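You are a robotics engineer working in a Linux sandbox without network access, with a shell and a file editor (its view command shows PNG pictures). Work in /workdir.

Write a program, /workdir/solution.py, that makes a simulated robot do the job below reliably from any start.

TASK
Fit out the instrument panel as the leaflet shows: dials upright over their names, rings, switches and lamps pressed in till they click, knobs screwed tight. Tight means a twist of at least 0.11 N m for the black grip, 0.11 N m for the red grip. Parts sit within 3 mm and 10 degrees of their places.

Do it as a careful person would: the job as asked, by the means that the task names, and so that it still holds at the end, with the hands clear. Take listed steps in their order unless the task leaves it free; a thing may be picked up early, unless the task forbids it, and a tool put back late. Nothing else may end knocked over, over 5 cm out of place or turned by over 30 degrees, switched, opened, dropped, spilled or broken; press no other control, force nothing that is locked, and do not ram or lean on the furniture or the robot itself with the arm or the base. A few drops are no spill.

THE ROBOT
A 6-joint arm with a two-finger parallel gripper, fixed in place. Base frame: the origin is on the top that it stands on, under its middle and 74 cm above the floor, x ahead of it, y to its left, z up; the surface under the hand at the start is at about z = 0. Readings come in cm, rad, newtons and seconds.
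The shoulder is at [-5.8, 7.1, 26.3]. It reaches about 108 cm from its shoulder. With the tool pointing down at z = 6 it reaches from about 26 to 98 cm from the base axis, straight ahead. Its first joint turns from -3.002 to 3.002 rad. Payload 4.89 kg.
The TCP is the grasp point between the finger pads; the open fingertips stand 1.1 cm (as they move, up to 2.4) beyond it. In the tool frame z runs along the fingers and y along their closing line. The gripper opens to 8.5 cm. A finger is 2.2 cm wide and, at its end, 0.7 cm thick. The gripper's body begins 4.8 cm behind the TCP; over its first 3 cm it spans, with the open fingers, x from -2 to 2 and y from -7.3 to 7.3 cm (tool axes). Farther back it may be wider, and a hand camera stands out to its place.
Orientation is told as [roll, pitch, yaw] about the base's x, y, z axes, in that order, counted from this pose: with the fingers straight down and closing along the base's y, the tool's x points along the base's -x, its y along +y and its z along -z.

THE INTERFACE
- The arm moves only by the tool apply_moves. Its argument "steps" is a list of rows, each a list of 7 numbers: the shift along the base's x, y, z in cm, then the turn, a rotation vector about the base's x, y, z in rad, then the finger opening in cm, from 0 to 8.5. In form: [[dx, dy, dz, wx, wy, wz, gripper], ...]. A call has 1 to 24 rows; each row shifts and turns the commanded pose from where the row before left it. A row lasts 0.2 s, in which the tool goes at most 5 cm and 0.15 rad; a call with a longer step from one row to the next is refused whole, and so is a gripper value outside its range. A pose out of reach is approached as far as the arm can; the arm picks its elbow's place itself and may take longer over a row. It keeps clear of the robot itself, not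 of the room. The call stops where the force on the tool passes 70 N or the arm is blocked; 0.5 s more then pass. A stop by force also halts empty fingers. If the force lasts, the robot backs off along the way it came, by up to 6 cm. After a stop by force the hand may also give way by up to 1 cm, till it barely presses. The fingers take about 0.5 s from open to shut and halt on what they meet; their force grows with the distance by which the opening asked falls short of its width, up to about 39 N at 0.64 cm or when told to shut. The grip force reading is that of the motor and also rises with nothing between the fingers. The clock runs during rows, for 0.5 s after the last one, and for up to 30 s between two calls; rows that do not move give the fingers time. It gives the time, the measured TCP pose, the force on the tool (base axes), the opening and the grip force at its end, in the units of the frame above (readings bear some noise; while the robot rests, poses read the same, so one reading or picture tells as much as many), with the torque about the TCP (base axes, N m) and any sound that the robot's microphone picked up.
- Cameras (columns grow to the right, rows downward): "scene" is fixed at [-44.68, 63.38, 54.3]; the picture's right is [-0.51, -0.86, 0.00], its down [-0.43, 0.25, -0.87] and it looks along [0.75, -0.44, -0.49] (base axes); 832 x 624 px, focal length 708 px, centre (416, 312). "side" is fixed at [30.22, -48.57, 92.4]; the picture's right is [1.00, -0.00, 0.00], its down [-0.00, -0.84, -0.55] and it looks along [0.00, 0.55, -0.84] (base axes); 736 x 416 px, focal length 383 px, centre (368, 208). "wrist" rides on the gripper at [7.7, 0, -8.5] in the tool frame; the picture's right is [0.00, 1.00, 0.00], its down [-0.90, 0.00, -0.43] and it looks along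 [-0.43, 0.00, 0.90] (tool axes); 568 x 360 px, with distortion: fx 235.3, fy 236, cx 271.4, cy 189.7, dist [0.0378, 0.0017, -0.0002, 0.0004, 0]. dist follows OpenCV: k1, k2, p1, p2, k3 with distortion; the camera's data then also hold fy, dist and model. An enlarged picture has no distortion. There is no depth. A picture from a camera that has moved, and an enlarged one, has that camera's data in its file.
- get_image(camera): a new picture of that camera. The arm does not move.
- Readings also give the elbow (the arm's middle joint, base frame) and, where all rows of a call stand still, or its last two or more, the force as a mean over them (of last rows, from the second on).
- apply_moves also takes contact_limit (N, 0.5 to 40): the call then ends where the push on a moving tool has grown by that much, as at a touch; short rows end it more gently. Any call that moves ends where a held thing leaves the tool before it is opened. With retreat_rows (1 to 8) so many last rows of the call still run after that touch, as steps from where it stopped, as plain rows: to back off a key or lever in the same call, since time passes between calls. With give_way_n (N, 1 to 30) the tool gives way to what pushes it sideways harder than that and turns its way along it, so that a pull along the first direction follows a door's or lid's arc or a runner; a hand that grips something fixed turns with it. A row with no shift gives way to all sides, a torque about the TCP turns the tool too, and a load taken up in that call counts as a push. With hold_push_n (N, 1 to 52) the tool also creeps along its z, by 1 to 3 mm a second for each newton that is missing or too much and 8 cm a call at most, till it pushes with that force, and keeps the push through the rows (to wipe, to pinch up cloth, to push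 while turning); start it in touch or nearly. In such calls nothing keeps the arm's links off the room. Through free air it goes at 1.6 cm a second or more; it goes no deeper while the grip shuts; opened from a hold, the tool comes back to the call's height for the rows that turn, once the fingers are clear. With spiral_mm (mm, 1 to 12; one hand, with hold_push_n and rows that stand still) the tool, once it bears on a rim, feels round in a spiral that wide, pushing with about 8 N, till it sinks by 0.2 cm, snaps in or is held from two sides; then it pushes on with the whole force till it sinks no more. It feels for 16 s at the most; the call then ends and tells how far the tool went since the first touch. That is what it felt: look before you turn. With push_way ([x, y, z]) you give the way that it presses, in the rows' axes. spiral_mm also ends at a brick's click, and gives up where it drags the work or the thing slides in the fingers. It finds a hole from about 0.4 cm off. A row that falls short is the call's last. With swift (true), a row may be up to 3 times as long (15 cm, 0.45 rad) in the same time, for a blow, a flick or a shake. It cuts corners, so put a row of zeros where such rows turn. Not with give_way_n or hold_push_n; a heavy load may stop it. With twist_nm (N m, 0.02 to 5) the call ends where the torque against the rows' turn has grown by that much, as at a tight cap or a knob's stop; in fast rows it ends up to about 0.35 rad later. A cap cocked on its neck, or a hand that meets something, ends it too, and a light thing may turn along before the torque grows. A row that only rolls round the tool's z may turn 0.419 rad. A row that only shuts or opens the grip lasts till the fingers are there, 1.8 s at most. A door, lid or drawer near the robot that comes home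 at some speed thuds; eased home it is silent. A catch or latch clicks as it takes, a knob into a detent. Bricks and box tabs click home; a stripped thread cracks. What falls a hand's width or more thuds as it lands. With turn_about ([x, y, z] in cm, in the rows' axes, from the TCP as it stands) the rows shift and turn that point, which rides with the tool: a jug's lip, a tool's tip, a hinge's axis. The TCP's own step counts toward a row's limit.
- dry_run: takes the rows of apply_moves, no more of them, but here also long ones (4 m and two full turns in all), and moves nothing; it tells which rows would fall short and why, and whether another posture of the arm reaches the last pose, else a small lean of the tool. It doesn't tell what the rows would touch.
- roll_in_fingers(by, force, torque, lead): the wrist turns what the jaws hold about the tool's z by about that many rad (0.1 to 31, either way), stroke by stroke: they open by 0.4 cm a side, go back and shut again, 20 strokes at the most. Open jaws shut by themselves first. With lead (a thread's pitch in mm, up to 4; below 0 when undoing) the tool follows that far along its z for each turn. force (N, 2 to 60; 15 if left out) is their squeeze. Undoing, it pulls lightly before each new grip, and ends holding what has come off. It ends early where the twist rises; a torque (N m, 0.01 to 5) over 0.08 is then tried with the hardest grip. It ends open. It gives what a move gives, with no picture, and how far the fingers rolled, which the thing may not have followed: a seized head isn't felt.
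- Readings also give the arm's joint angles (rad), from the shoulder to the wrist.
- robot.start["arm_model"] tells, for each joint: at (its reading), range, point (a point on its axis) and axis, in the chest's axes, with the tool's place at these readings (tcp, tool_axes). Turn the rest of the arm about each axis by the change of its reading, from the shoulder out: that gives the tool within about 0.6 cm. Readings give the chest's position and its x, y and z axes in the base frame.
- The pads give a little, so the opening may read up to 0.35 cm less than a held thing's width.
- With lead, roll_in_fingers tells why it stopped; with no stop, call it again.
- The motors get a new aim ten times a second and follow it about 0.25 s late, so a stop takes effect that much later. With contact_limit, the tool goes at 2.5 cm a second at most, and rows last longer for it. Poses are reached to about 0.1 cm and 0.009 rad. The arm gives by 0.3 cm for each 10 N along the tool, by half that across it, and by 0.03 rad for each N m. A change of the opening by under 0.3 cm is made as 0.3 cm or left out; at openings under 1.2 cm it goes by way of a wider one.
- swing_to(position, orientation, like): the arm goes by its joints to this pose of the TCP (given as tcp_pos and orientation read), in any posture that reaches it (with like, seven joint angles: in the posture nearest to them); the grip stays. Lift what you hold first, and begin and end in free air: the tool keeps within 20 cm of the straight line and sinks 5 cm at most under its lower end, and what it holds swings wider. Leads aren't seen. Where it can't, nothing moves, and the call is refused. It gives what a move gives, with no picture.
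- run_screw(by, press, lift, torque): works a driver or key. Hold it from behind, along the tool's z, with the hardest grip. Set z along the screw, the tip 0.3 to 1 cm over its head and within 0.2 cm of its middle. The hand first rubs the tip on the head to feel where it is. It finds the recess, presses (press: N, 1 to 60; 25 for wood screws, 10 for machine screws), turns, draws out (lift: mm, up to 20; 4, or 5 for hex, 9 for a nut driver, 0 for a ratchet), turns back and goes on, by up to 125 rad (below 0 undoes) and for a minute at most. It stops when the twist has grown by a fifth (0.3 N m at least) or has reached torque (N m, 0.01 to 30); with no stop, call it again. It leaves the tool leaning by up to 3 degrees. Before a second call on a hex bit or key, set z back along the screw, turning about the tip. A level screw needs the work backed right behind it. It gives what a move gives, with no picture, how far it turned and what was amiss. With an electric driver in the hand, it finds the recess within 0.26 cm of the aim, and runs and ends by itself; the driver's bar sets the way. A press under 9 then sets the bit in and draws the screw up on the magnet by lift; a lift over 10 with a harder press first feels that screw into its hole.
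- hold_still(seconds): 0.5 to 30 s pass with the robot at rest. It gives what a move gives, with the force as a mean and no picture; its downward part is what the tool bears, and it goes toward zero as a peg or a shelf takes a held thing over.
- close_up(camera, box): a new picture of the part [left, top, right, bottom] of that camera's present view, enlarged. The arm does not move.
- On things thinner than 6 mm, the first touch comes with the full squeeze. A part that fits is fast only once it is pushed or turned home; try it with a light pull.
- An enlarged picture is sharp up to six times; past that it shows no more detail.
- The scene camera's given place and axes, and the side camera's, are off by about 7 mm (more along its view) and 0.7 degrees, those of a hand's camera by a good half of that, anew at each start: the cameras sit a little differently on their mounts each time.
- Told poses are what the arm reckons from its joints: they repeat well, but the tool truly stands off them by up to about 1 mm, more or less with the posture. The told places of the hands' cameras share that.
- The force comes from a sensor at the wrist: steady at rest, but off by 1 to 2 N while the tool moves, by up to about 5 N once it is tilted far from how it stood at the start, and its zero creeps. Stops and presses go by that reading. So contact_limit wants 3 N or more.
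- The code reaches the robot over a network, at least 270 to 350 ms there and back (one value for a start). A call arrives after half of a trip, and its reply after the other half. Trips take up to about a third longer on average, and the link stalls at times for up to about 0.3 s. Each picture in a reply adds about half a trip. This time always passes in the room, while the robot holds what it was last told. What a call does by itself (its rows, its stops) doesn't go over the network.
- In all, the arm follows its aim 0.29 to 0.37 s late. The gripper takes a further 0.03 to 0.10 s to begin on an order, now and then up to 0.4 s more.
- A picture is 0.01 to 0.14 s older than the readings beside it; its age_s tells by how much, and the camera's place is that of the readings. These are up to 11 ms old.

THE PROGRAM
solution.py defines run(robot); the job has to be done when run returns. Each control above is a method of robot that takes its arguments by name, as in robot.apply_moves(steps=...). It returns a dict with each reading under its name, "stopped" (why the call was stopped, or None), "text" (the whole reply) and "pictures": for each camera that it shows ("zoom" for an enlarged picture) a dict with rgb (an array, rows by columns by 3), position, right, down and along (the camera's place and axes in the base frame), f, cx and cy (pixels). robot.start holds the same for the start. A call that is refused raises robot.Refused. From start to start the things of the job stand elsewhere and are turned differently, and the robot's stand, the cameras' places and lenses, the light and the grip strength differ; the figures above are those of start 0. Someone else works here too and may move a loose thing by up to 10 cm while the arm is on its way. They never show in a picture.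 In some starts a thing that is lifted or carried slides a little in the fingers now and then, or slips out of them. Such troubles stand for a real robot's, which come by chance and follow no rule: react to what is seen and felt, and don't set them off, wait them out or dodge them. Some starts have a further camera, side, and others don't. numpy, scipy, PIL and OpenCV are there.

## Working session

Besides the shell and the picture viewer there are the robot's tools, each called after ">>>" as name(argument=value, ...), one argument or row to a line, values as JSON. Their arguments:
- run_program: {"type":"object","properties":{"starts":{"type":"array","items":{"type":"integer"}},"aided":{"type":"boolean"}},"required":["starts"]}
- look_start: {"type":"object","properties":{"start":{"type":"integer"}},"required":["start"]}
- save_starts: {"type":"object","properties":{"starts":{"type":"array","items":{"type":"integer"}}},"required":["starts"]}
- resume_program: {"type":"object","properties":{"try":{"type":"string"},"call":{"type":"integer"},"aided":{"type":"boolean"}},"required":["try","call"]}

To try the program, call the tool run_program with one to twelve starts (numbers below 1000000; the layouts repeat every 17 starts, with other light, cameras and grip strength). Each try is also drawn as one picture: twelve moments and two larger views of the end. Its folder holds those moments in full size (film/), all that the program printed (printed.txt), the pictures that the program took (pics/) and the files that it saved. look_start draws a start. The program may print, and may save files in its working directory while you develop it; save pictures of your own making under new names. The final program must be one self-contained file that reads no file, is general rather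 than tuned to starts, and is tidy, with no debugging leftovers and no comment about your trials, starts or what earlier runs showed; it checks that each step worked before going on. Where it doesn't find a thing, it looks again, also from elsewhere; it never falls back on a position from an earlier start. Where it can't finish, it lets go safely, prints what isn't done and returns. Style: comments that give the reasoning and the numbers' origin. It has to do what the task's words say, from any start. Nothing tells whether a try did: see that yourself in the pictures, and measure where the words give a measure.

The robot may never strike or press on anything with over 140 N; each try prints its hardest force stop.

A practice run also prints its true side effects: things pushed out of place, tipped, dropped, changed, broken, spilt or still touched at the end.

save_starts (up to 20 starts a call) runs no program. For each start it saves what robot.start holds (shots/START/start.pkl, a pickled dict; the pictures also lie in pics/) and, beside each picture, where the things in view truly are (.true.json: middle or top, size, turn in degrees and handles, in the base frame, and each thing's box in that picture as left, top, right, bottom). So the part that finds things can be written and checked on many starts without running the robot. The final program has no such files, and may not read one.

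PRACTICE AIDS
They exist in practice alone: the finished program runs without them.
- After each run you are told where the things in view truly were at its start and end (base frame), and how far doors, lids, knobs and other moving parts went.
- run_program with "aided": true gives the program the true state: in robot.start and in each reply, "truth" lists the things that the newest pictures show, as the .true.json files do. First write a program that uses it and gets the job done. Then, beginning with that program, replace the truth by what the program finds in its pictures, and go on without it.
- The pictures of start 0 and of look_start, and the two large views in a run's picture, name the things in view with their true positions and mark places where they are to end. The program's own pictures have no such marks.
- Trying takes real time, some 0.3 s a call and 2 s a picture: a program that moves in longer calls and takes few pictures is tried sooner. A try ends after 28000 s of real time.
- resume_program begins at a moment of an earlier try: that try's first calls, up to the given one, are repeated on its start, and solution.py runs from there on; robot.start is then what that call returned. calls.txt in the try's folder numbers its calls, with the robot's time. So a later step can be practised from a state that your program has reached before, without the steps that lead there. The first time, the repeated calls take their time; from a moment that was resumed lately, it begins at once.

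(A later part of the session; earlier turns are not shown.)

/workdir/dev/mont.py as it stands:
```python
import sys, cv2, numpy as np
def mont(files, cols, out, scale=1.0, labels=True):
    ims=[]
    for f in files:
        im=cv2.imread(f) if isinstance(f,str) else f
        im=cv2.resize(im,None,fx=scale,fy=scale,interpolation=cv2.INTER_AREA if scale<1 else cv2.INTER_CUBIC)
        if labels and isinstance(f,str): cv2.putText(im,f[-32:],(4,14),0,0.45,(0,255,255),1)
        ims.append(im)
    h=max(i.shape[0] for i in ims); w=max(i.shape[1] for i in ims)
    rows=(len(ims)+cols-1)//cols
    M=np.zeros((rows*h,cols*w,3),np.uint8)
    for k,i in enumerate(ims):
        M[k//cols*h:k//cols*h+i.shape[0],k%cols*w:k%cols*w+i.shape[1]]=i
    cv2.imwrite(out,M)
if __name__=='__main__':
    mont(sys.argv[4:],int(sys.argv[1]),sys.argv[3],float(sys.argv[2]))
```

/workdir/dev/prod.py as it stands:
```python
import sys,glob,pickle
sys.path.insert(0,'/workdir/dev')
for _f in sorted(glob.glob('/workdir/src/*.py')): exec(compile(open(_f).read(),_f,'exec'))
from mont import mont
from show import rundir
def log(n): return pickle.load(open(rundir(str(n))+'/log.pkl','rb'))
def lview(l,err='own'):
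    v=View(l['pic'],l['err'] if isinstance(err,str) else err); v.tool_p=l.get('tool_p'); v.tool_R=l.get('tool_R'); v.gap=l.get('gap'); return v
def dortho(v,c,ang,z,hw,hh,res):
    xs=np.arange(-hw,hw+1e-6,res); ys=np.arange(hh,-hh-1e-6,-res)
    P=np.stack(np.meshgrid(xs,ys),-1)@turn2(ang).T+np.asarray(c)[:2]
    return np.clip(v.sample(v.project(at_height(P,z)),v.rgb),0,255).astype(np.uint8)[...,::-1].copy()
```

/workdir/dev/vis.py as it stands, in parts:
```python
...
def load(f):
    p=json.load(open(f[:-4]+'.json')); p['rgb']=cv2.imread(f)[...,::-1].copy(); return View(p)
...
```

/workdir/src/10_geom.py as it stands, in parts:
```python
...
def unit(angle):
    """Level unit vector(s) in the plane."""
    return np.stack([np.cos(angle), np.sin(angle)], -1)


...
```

>>> run_program(
  starts=[13,8,3],
  aided=true,
)

```text
start 13: the program ran to its end; ended at 167 s after 93 calls; force stops 0; side effects: none; picture: runs/011_start13/film.png
truly, at the start (base frame, cm): fuel gauge middle [33.8, 35.0, 1.7], turned -76.0 degrees; speed gauge middle [12.4, 32.3, 1.7], turned -88.0 degrees; horizon gauge middle [34.0, 46.1, 1.7], turned -85.0 degrees; altitude gauge middle [27.3, 53.5, 1.7], turned -26.0 degrees; engine gauge middle [20.3, 41.6, 1.7], turned -82.0 degrees; starter key middle [43.5, -22.0, 2.6], turned -90.0 degrees; bezel ring middle [17.2, -5.2, 0.8], turned -90.0 degrees; bezel ring middle [22.8, -14.2, 0.8], turned -70.0 degrees; bezel ring middle [19.4, -34.1, 0.8], turned -101.0 degrees; bezel ring middle [39.1, -9.9, 0.8], turned -62.0 degrees; bezel ring middle [29.2, -26.5, 0.8], turned -66.0 degrees; toggle middle [43.5, 46.5, 2.6], turned -90.0 degrees; toggle middle [43.5, 42.0, 2.6], turned -90.0 degrees; toggle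 middle [43.5, 37.5, 2.6], turned -90.0 degrees; red lens middle [43.5, -26.5, 2.4], turned -90.0 degrees; green lens middle [43.5, -17.5, 2.4], turned -90.0 degrees
truly, at the end (base frame, cm): fuel gauge middle [33.8, 35.0, 1.7], turned -76.0 degrees; horizon gauge middle [34.0, 46.1, 1.7], turned -85.0 degrees; altitude gauge middle [27.3, 53.5, 1.7], turned -26.0 degrees; engine gauge middle [20.3, 41.6, 1.7], turned -82.0 degrees; starter key middle [43.5, -22.0, 2.6], turned -90.0 degrees; bezel ring middle [17.2, -5.2, 0.8], turned -90.0 degrees; bezel ring middle [22.8, -14.2, 0.8], turned -70.0 degrees; bezel ring middle [19.4, -34.1, 0.8], turned -101.0 degrees; bezel ring middle [39.1, -9.9, 0.8], turned -62.0 degrees; bezel ring middle [29.2, -26.5, 0.8], turned -66.0 degrees; toggle middle [43.5, 46.5, 2.6], turned -90.0 degrees; toggle middle [43.5, 42.0, 2.6], turned -90.0 degrees; toggle middle [43.5, 37.5, 2.6], turned -90.0 degrees; red lens middle [43.5, -26.5, 2.4], turned -90.0 degrees; green lens middle [43.5, -17.5, 2.4], turned -90.0 degrees; black grip middle [39.2, -33.3, 0.9], turned -95.0 degrees
panel [33.51483702  9.99073216] 4.7126325384411905 [ 0.06804185  0.01780567  0.35510642  0.00048196 -0.00419853 -0.00363067] 0.9096238397655105 6
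cpu 2.892489341 t 28.9 296
cpu 4.066887427 t 115.8 16
no hover bezel ring [17.2 -5.2]
cpu 4.491858047 t 166.1

start 8: the program ran to its end; ended at 127 s after 84 calls; force stops 0; side effects: none; picture: runs/011_start8/film.png
truly, at the start (base frame, cm): fuel gauge middle [14.4, 34.5, 1.7], turned 2.0 degrees; speed gauge middle [4.2, 18.8, 1.7], turned -105.0 degrees; horizon gauge middle [9.0, 26.5, 1.7], turned -36.0 degrees; altitude gauge middle [-12.1, 33.2, 1.7], turned 26.0 degrees; engine gauge middle [1.3, 35.0, 1.7], turned -65.0 degrees; starter key middle [60.5, 1.0, 2.6], turned -45.0 degrees; bezel ring middle [40.2, -8.5, 0.8], turned -65.0 degrees; bezel ring middle [45.8, -15.7, 0.8], turned -10.0 degrees; bezel ring middle [55.6, -22.1, 0.8], turned -64.0 degrees; bezel ring middle [49.6, 6.5, 0.8], turned -62.0 degrees; bezel ring middle [54.6, -10.1, 0.8], turned -41.0 degrees; toggle middle [12.0, 49.5, 2.6], turned -45.0 degrees; toggle middle [15.2, 46.3, 2.6], turned -45.0 degrees; toggle middle [18.4, 43.1, 2.6], turned -45.0 degrees; red lens middle [63.6, -2.1, 2.4], turned -45.0 degrees; green lens middle [57.3, 4.2, 2.4], turned -45.0 degrees
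truly, at the end (base frame, cm): fuel gauge middle [14.4, 34.5, 1.7], turned 2.0 degrees; speed gauge middle [4.2, 18.8, 1.7], turned -105.0 degrees; horizon gauge middle [9.0, 26.5, 1.7], turned -36.0 degrees; altitude gauge middle [-12.1, 33.2, 1.7], turned 26.0 degrees; engine gauge middle [1.3, 35.0, 1.7], turned -65.0 degrees; starter key middle [60.5, 1.0, 2.6], turned -45.0 degrees; bezel ring middle [40.2, -8.5, 0.8], turned -65.0 degrees; bezel ring middle [45.8, -15.7, 0.8], turned -10.0 degrees; bezel ring middle [55.6, -22.1, 0.8], turned -64.0 degrees; bezel ring middle [49.6, 6.5, 0.8], turned -62.0 degrees; bezel ring middle [54.6, -10.1, 0.8], turned -41.0 degrees; toggle middle [12.0, 49.5, 2.6], turned -45.0 degrees; toggle middle [15.2, 46.3, 2.6], turned -45.0 degrees; toggle middle [18.4, 43.1, 2.6], turned -45.0 degrees; red lens middle [63.6, -2.1, 2.4], turned -45.0 degrees; green lens middle [57.3, 4.2, 2.4], turned -45.0 degrees
panel [30.7535717  16.59023874] 5.49869796943294 [-0.04925785 -0.37163303  0.30792422  0.00311802 -0.00559155 -0.00670701] 0.9189491335941867 5
cpu 2.571546388 t 26.2 258
cpu 3.405804315 t 81.5 16
no hover speed gauge [ 4.2 18.8]
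cpu 3.820387675 t 126.2

start 3: the program ran to its end; ended at 135 s after 110 calls; force stops 0; side effects: none; picture: runs/011_start3/film.png
truly, at the start (base frame, cm): fuel gauge middle [76.3, -28.9, 1.7], turned -153.0 degrees; speed gauge middle [77.0, -11.8, 1.7], turned 164.0 degrees; horizon gauge middle [85.3, -29.4, 1.7], turned 155.0 degrees; altitude gauge middle [98.4, -18.5, 1.7], turned -101.0 degrees; engine gauge middle [89.6, -11.5, 1.7], turned 170.0 degrees; starter key middle [23.0, -38.5, 2.6], turned 180.0 degrees; bezel ring middle [42.2, -8.5, 0.8], turned 145.0 degrees; bezel ring middle [25.2, -10.0, 0.8], turned -148.0 degrees; bezel ring middle [24.8, -20.5, 0.8], turned -143.0 degrees; bezel ring middle [31.0, -30.2, 0.8], turned -175.0 degrees; bezel ring middle [18.0, -30.9, 0.8], turned 159.0 degrees; toggle middle [91.5, -38.5, 2.6], turned 180.0 degrees; toggle middle [87.0, -38.5, 2.6], turned 180.0 degrees; toggle middle [82.5, -38.5, 2.6], turned 180.0 degrees; red lens middle [18.5, -38.5, 2.4], turned 180.0 degrees; green lens middle [27.5, -38.5, 2.4], turned 180.0 degrees
truly, at the end (base frame, cm): fuel gauge middle [76.3, -28.9, 1.7], turned -153.0 degrees; speed gauge middle [77.0, -11.8, 1.7], turned 164.0 degrees; horizon gauge middle [85.3, -29.4, 1.7], turned 155.0 degrees; altitude gauge middle [98.4, -18.5, 1.7], turned -101.0 degrees; engine gauge middle [89.6, -11.5, 1.7], turned 170.0 degrees; starter key middle [23.0, -38.5, 2.6], turned 180.0 degrees; bezel ring middle [42.2, -8.5, 0.8], turned 145.0 degrees; bezel ring middle [25.2, -10.0, 0.8], turned -148.0 degrees; bezel ring middle [24.8, -20.5, 0.8], turned -143.0 degrees; bezel ring middle [31.0, -30.2, 0.8], turned -175.0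 degrees; bezel ring middle [18.0, -30.9, 0.8], turned 159.0 degrees; toggle middle [91.5, -38.5, 2.6], turned 180.0 degrees; toggle middle [87.0, -38.5, 2.6], turned 180.0 degrees; toggle middle [82.5, -38.5, 2.6], turned 180.0 degrees; red lens middle [18.5, -38.5, 2.4], turned 180.0 degrees; green lens middle [27.5, -38.5, 2.4], turned 180.0 degrees
panel [ 54.99159796 -28.43332831] 3.1404723389366773 [-2.51929917e-01 -1.75282695e-01  1.21723490e+00 -4.16126016e-03
  2.01584680e-03 -1.07640700e-03] 0.9220945083014048 5
cpu 2.650408296 t 26.2 282
cpu 3.1814949570000004 t 89.6 16
no hover altitude gauge [ 98.4 -18.5]
no hover toggle [ 91.5 -38.5]
cpu 3.4840908070000003 t 134.4
```

```bash
cd /workdir; ls runs/011_start13; cut -c1-170 runs/011_start13/trace.txt | head -60; grep -h seen runs/011_*/trace.txt | tr '\n' ';'
```

```text
calls.txt
extra.pkl
film
film.png
log.pkl
pics
printed.txt
solution.py
trace.txt
#1 apply find_panel/body t 1.7 p [41.88, 10.23, 37.99] o [0.0, 0.0, 0.0] F [-0.3, -0.2, 0.3] T [0.05, -0.03, -0.01] gap 8.52 0.0 
#3 apply travel/measure_panel t 5.0 p [34.16, 9.55, 26.98] o [0.004, 0.004, 0.037] F [-0.6, 0.2, 0.7] T [-0.01, -0.09, 0.0] gap 8.52 0.0 
   [pic 0 measure_panel]
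   [pic 1 measure_panel]
#7 apply travel/measure_panel t 8.8 p [35.77, 9.9, 15.96] o [0.0, 0.0, -0.035] F [-0.1, 0.1, 0.9] T [0.0, 0.0, 0.0] gap 8.52 0.0 
   [pic 2 measure_panel]
#10 apply travel/measure_panel t 13.2 p [33.97, 14.96, 15.01] o [0.0, 0.002, 1.538] F [0.0, -0.3, 0.2] T [0.05, -0.01, 0.0] gap 8.52 0.1 
   [pic 3 measure_panel]
#13 apply travel/measure_panel t 16.6 p [33.83, 9.97, 19.99] o [0.002, -0.005, 2.367] F [-0.5, 0.1, 0.0] T [0.01, -0.05, -0.02] gap 8.52 0.0 
   [pic 4 measure_panel]
#16 apply travel/measure_panel t 23.2 p [33.61, 5.93, 15.9] o [0.002, 0.002, -0.81] F [-0.3, 0.8, 0.6] T [-0.09, -0.04, 0.01] gap 8.52 0.0 
#17 apply travel/measure_panel t 25.6 p [33.56, 4.87, 14.88] o [0.0, 0.004, -1.599] F [0.0, 0.1, 0.6] T [-0.01, 0.0, 0.01] gap 8.52 0.0 
   [pic 5 measure_panel]
#20 apply travel/measure_panel t 28.9 p [33.71, 10.0, 20.01] o [0.004, 0.002, -2.433] F [-0.6, -0.4, -0.1] T [0.07, -0.09, -0.01] gap 8.52 0.1 
   [pic 6 measure_panel]
panel [33.51483702  9.99073216] 4.7126325384411905 [ 0.06804185  0.01780567  0.35510642  0.00048196 -0.00419853 -0.00363067] 0.9096238397655105 6
cpu 2.892489341 t 28.9 296
#23 apply travel/look_around t 36.6 p [31.28, 28.3, 21.88] o [-0.005, -0.002, 0.764] F [0.6, -0.6, 0.2] T [0.08, 0.09, -0.01] gap 8.52 0.0 
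#24 apply travel/look_around t 40.3 p [23.4, 29.95, 22.83] o [-0.002, 0.002, 2.363] F [0.0, 0.1, 0.5] T [0.01, 0.0, -0.01] gap 8.52 0.0 
   [pic 7 look_around]
seen 16 0.6624519715836599
#27 apply travel/look_around t 47.0 p [43.83, 3.96, 22.91] o [0.001, 0.004, -0.869] F [-0.4, 0.5, 0.5] T [-0.07, -0.04, 0.0] gap 8.52 0.1 
#28 apply travel/look_around t 50.4 p [33.56, -9.98, 22.89] o [-0.002, 0.002, -2.348] F [0.2, -0.4, 0.9] T [0.09, 0.04, 0.0] gap 8.52 0.1 
   [pic 8 look_around]
seen 16 0.3712954187869967
#31 apply travel/look_around t 57.0 p [39.35, 13.54, 22.87] o [-0.002, 0.003, 0.871] F [-0.2, -0.6, 0.1] T [0.1, -0.05, 0.01] gap 8.52 0.1 
#32 apply travel/look_around t 61.5 p [43.38, 30.16, 22.9] o [0.002, -0.003, -3.137] F [-0.5, -1.1, 0.5] T [0.16, -0.07, -0.01] gap 8.52 0.1 
   [pic 9 look_around]
seen 16 0.26996536098810586
#35 apply travel/look_around t 68.1 p [31.84, -5.14, 22.87] o [0.007, -0.003, -0.07] F [0.0, 0.3, 0.1] T [-0.03, 0.01, 0.01] gap 8.52 0.0 
#36 apply travel/look_around t 72.7 p [23.73, -30.1, 22.88] o [0.005, 0.002, -2.353] F [-1.1, 0.6, 0.8] T [-0.07, -0.16, 0.0] gap 8.52 0.0 
   [pic 10 look_around]
seen 16 0.18415241769496848
#39 apply travel/look_around t 79.5 p [37.26, 21.58, 22.84] o [0.002, -0.004, -0.058] F [-0.1, -0.2, 1.0] T [0.05, -0.03, 0.01] gap 8.52 0.0 
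#40 apply travel/look_around t 84.4 p [13.56, 50.05, 22.84] o [0.002, 0.0, 2.365] F [0.1, -0.5, 0.7] T [0.1, 0.01, -0.01] gap 8.52 0.0 
   [pic 11 look_around]
seen 16 0.10334197502755577
#43 apply travel/look_around t 91.4 p [30.13, 29.32, 22.84] o [0.002, 0.0, -0.846] F [-0.6, -0.1, 0.8] T [0.02, -0.07, 0.0] gap 8.52 0.0 
#44 apply travel/look_around t 97.2 p [21.9, -34.6, 22.83] o [-0.004, 0.005, -2.85] F [0.5, 0.1, 0.6] T [-0.02, 0.09, 0.0] gap 8.52 0.0 
#45 apply travel/look_around t 99.9 p [13.57, -30.01, 22.85] o [-0.004, -0.002, 2.363] F [-0.1, -0.8, 0.2] T [0.13, -0.01, 0.01] gap 8.52 0.0 
   [pic 12 look_around]
seen 16 0.07557164428988085
#48 apply travel/look_around t 103.5 p [43.55, -30.05, 22.87] o [-0.002, -0.002, -3.138] F [-0.9, 0.0, 0.7] T [0.0, -0.14, 0.0] gap 8.52 0.1 
   [pic 13 look_around]
seen 16 0.05221077666406844
#51 apply travel/look_around t 110.0 p [43.54, 10.73, 22.82] o [0.002, 0.004, 0.071] F [-0.6, -0.5, 0.6] T [0.06, -0.09, 0.01] gap 8.52 0.1 
#52 apply travel/look_around t 115.8 p [43.56, 49.9, 22.89] o [-0.003, -0.002, -3.133] F [-0.4, -0.4, -0.2] T [0.07, -0.07, 0.01] gap 8.52 0.0 
   [pic 14 look_around]
seen 16 0.03925337021867555
cpu 4.066887427 t 115.8 16
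#55 apply travel/body t 118.8 p [27.23, 53.45, 11.32] o [-0.003, -0.002, 2.794] F [0.7, 0.0, 0.9] T [0.03, 0.11, 0.0] gap 8.52 0.0 
   [pic 15 altitude gauge]
#58 apply travel/body t 121.8 p [43.55, 46.63, 11.54] o [0.0, 0.0, 2.422] F [-0.4, -0.2, 0.2] T [0.01, -0.06, 0.0] gap 8.52 0.0 
   [pic 16 toggle]
#61 apply travel/body t 124.3 p [33.76, 46.24, 11.55] o [-0.002, 0.0, 2.778] F [0.2, 0.2, 0.3] T [0.01, 0.04, 0.02] gap 8.52 0.1 
   [pic 17 horizon gauge]
#64 apply travel/body t 127.5 p [20.59, 41.66, 11.56] o [0.002, 0.0, 1.995] F [0.0, 0.2, -0.1] T [-0.02, 0.0, 0.02] gap 8.52 0.1 
   [pic 18 engine gauge]
#67 apply travel/body t 130.2 p [33.59, 34.87, 11.56] o [-0.002, 0.0, 2.417] F [-0.5, 0.6, 0.4] T [-0.07, -0.04, 0.0] gap 8.52 0.0 
   [pic 19 fuel gauge]
seen 16 0.6624519715836599;seen 16 0.3712954187869967;seen 16 0.26996536098810586;seen 16 0.18415241769496848;seen 16 0.10334197502755577;seen 16 0.07557164428988085;seen 16 0.05221077666406844;seen 16 0.03925337021867555;seen 16 0.6602024086248911;seen 16 0.3858837367002373;seen 16 0.2588667379713165;seen 16 0.17342155604922133;seen 16 0.12499507633668398;seen 16 0.09161374983157808;seen 16 0.0629042143011406;seen 16 0.041688129778438165;seen 16 0.671425982946079;seen 16 0.3923378768837454;seen 16 0.28017689857915895;seen 16 0.19649686682353956;seen 16 0.12638553127664315;seen 16 0.0822540665891599;seen 16 0.05110073857923322;seen 16 0.03637082485010244;
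```

```bash
cd /workdir && cat > dev/show.py <<'EOF'
import sys,pickle,cv2,glob,numpy as np
sys.path.insert(0,'/workdir/dev')
from mont import mont
def rundir(a):
    a=str(a)
    if a=='last': return sorted(glob.glob('/workdir/runs/*'))[-1]
    if ':' in a: n,s=a.split(':'); return '/workdir/runs/%03d_start%s'%(int(n),s)
    return glob.glob('/workdir/runs/%03d_*'%int(a))[0]
if __name__=='__main__':
    cols=int(sys.argv[2]); W=int(sys.argv[3]); ims=[]
    for run in sys.argv[1].split(','):
        L=pickle.load(open(rundir(run)+'/log.pkl','rb')); idx=[]
        for a in sys.argv[4:]:
            if a[0].isdigit():
                a=a.split('-'); idx+=list(range(int(a[0]),int(a[-1])+1))
            else: idx+=[i for i,l in enumerate(L) if a in l['tag']]
        for i in idx:
            if i>=len(L): continue
            im=L[i]['pic']['rgb'][...,::-1]; s=min(W/im.shape[1],W*.7/im.shape[0]); im=cv2.resize(im,None,fx=s,fy=s,interpolation=cv2.INTER_AREA if s<1 else cv2.INTER_CUBIC)
            cv2.putText(im,'%d %s'%(i,L[i]['tag']),(4,14),0,0.5,(0,255,255),1); ims.append(im)
    mont(ims,cols,'/workdir/dev/m1.png')
EOF
python3 dev/show.py 11:13,11:8,11:3 3 568 7-9; cp dev/m1.png dev/m2.png; python3 dev/show.py 11:13,11:8 6 290 15-28
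```

```text
(no output)
```

View /workdir/dev/m2.png

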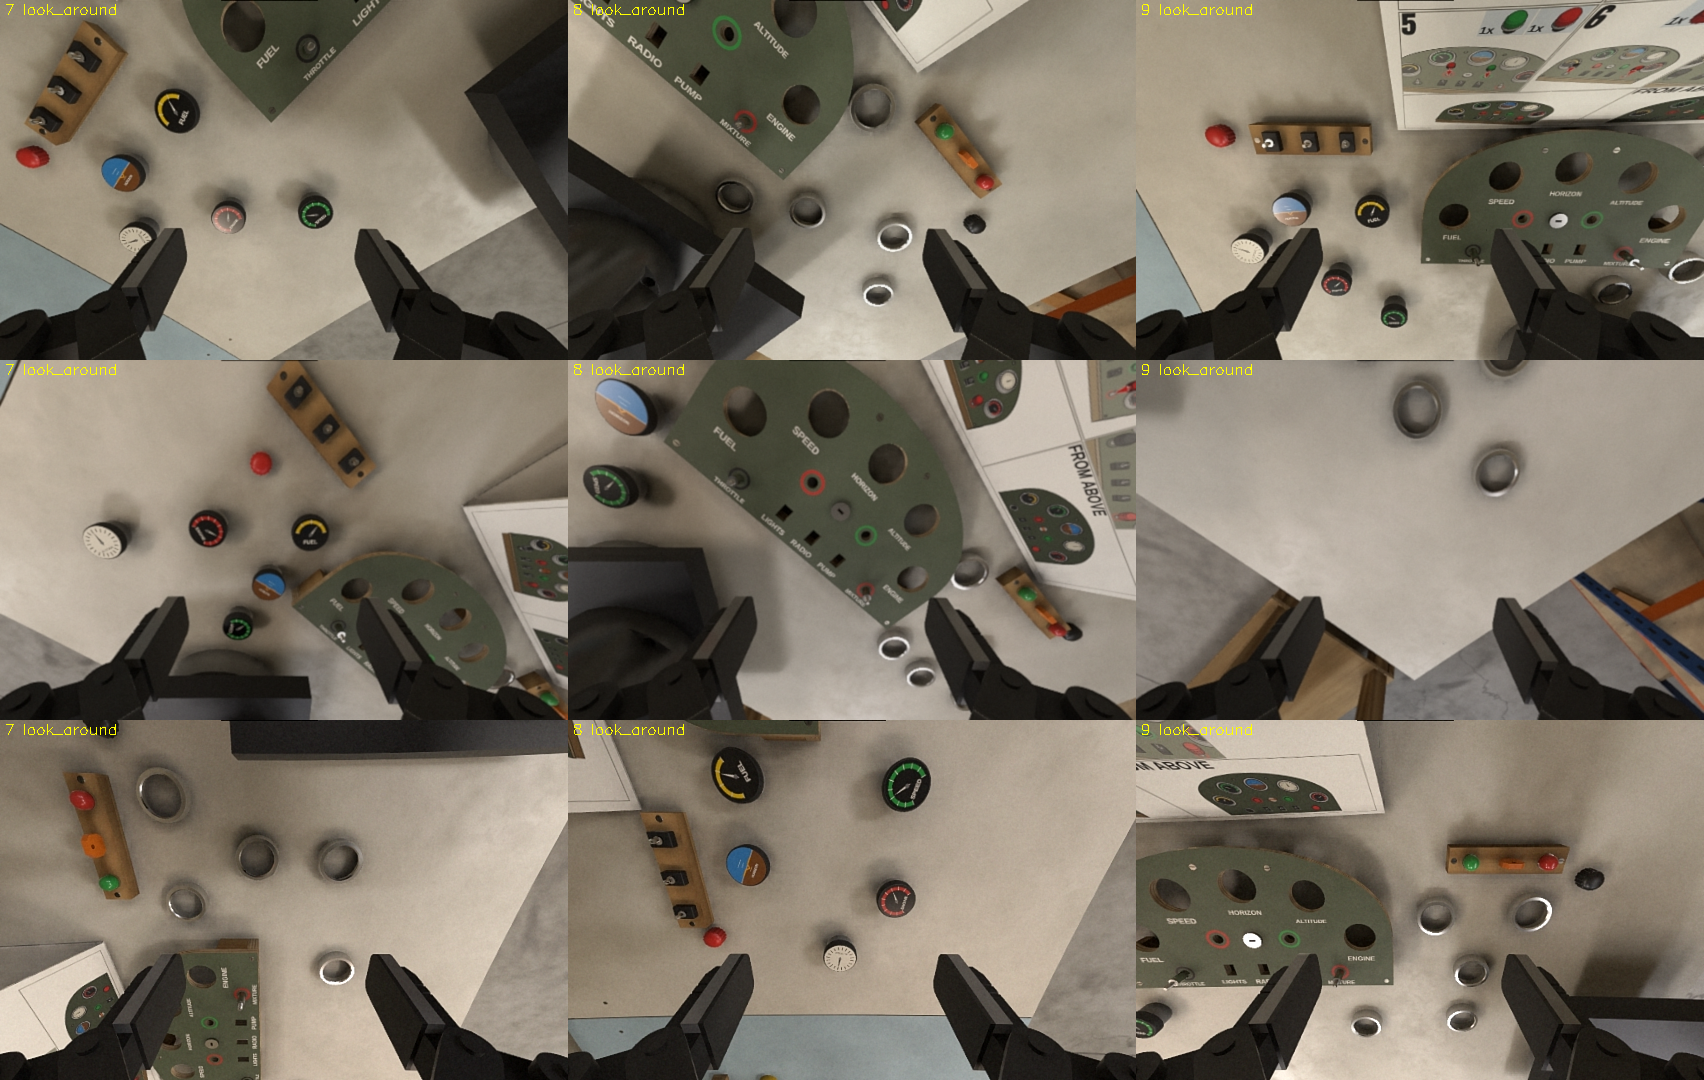

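View /workdir/dev/m1.png

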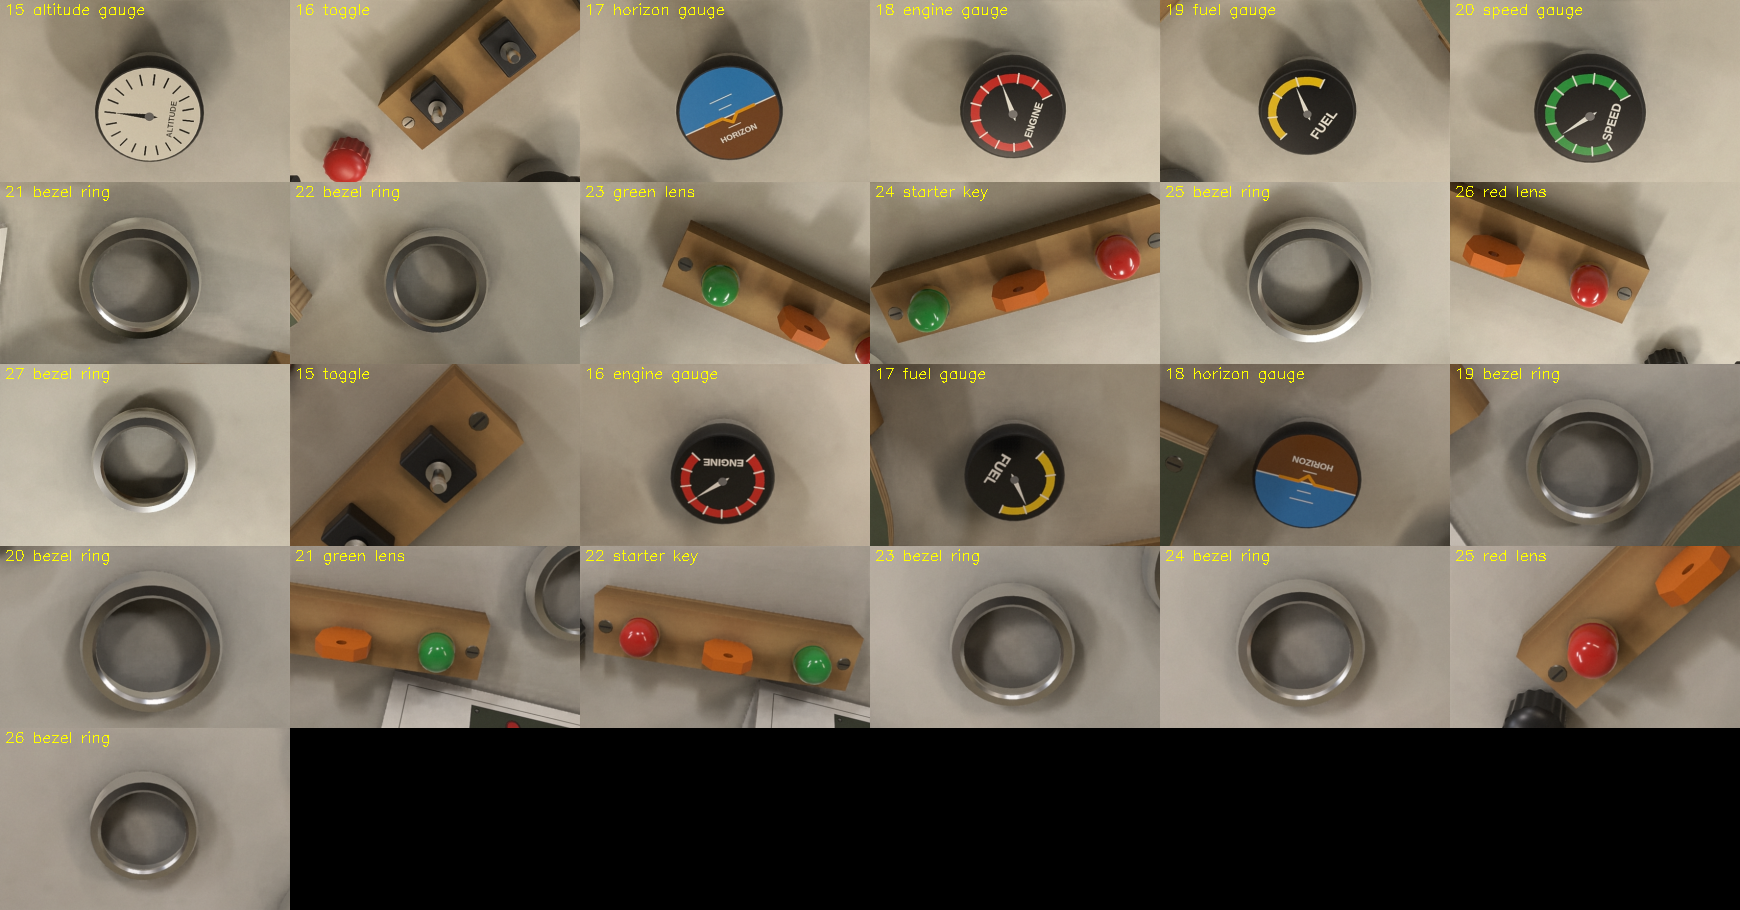

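```bash
cd /workdir && cat > dev/t7.py <<'EOF'
from prod import *
ims=[]
for run in ('11:13','11:8','11:3'):
    L=log(run); n=0
    for l in L:
        if l['tag']=='bezel ring' and n<2:
            n+=1
            v=lview(l); t=min([t for t in l['truth'] if t['name']=='bezel ring'],key=lambda t:np.linalg.norm(t['centre'][:2]-l['tool_p'][:2]))
            c=np.array(t['centre'][:2]); d=c-v.c[:2]; a=np.arctan2(d[1],d[0])-np.pi/2
            im=dortho(v,c,a,1.6,3.6,3.6,0.0125)
            for r in (2.2,2.55,2.77):
                for k in range(24):
                    p=(288+80*r*unit(k*np.pi/12)).round().astype(int); cv2.circle(im,tuple(p.tolist()),1,(0,0,255),-1)
            ims.append(im)
mont(ims,3,'dev/m1.png')
EOF
python3 dev/t7.py
```

```text
(no output)
```

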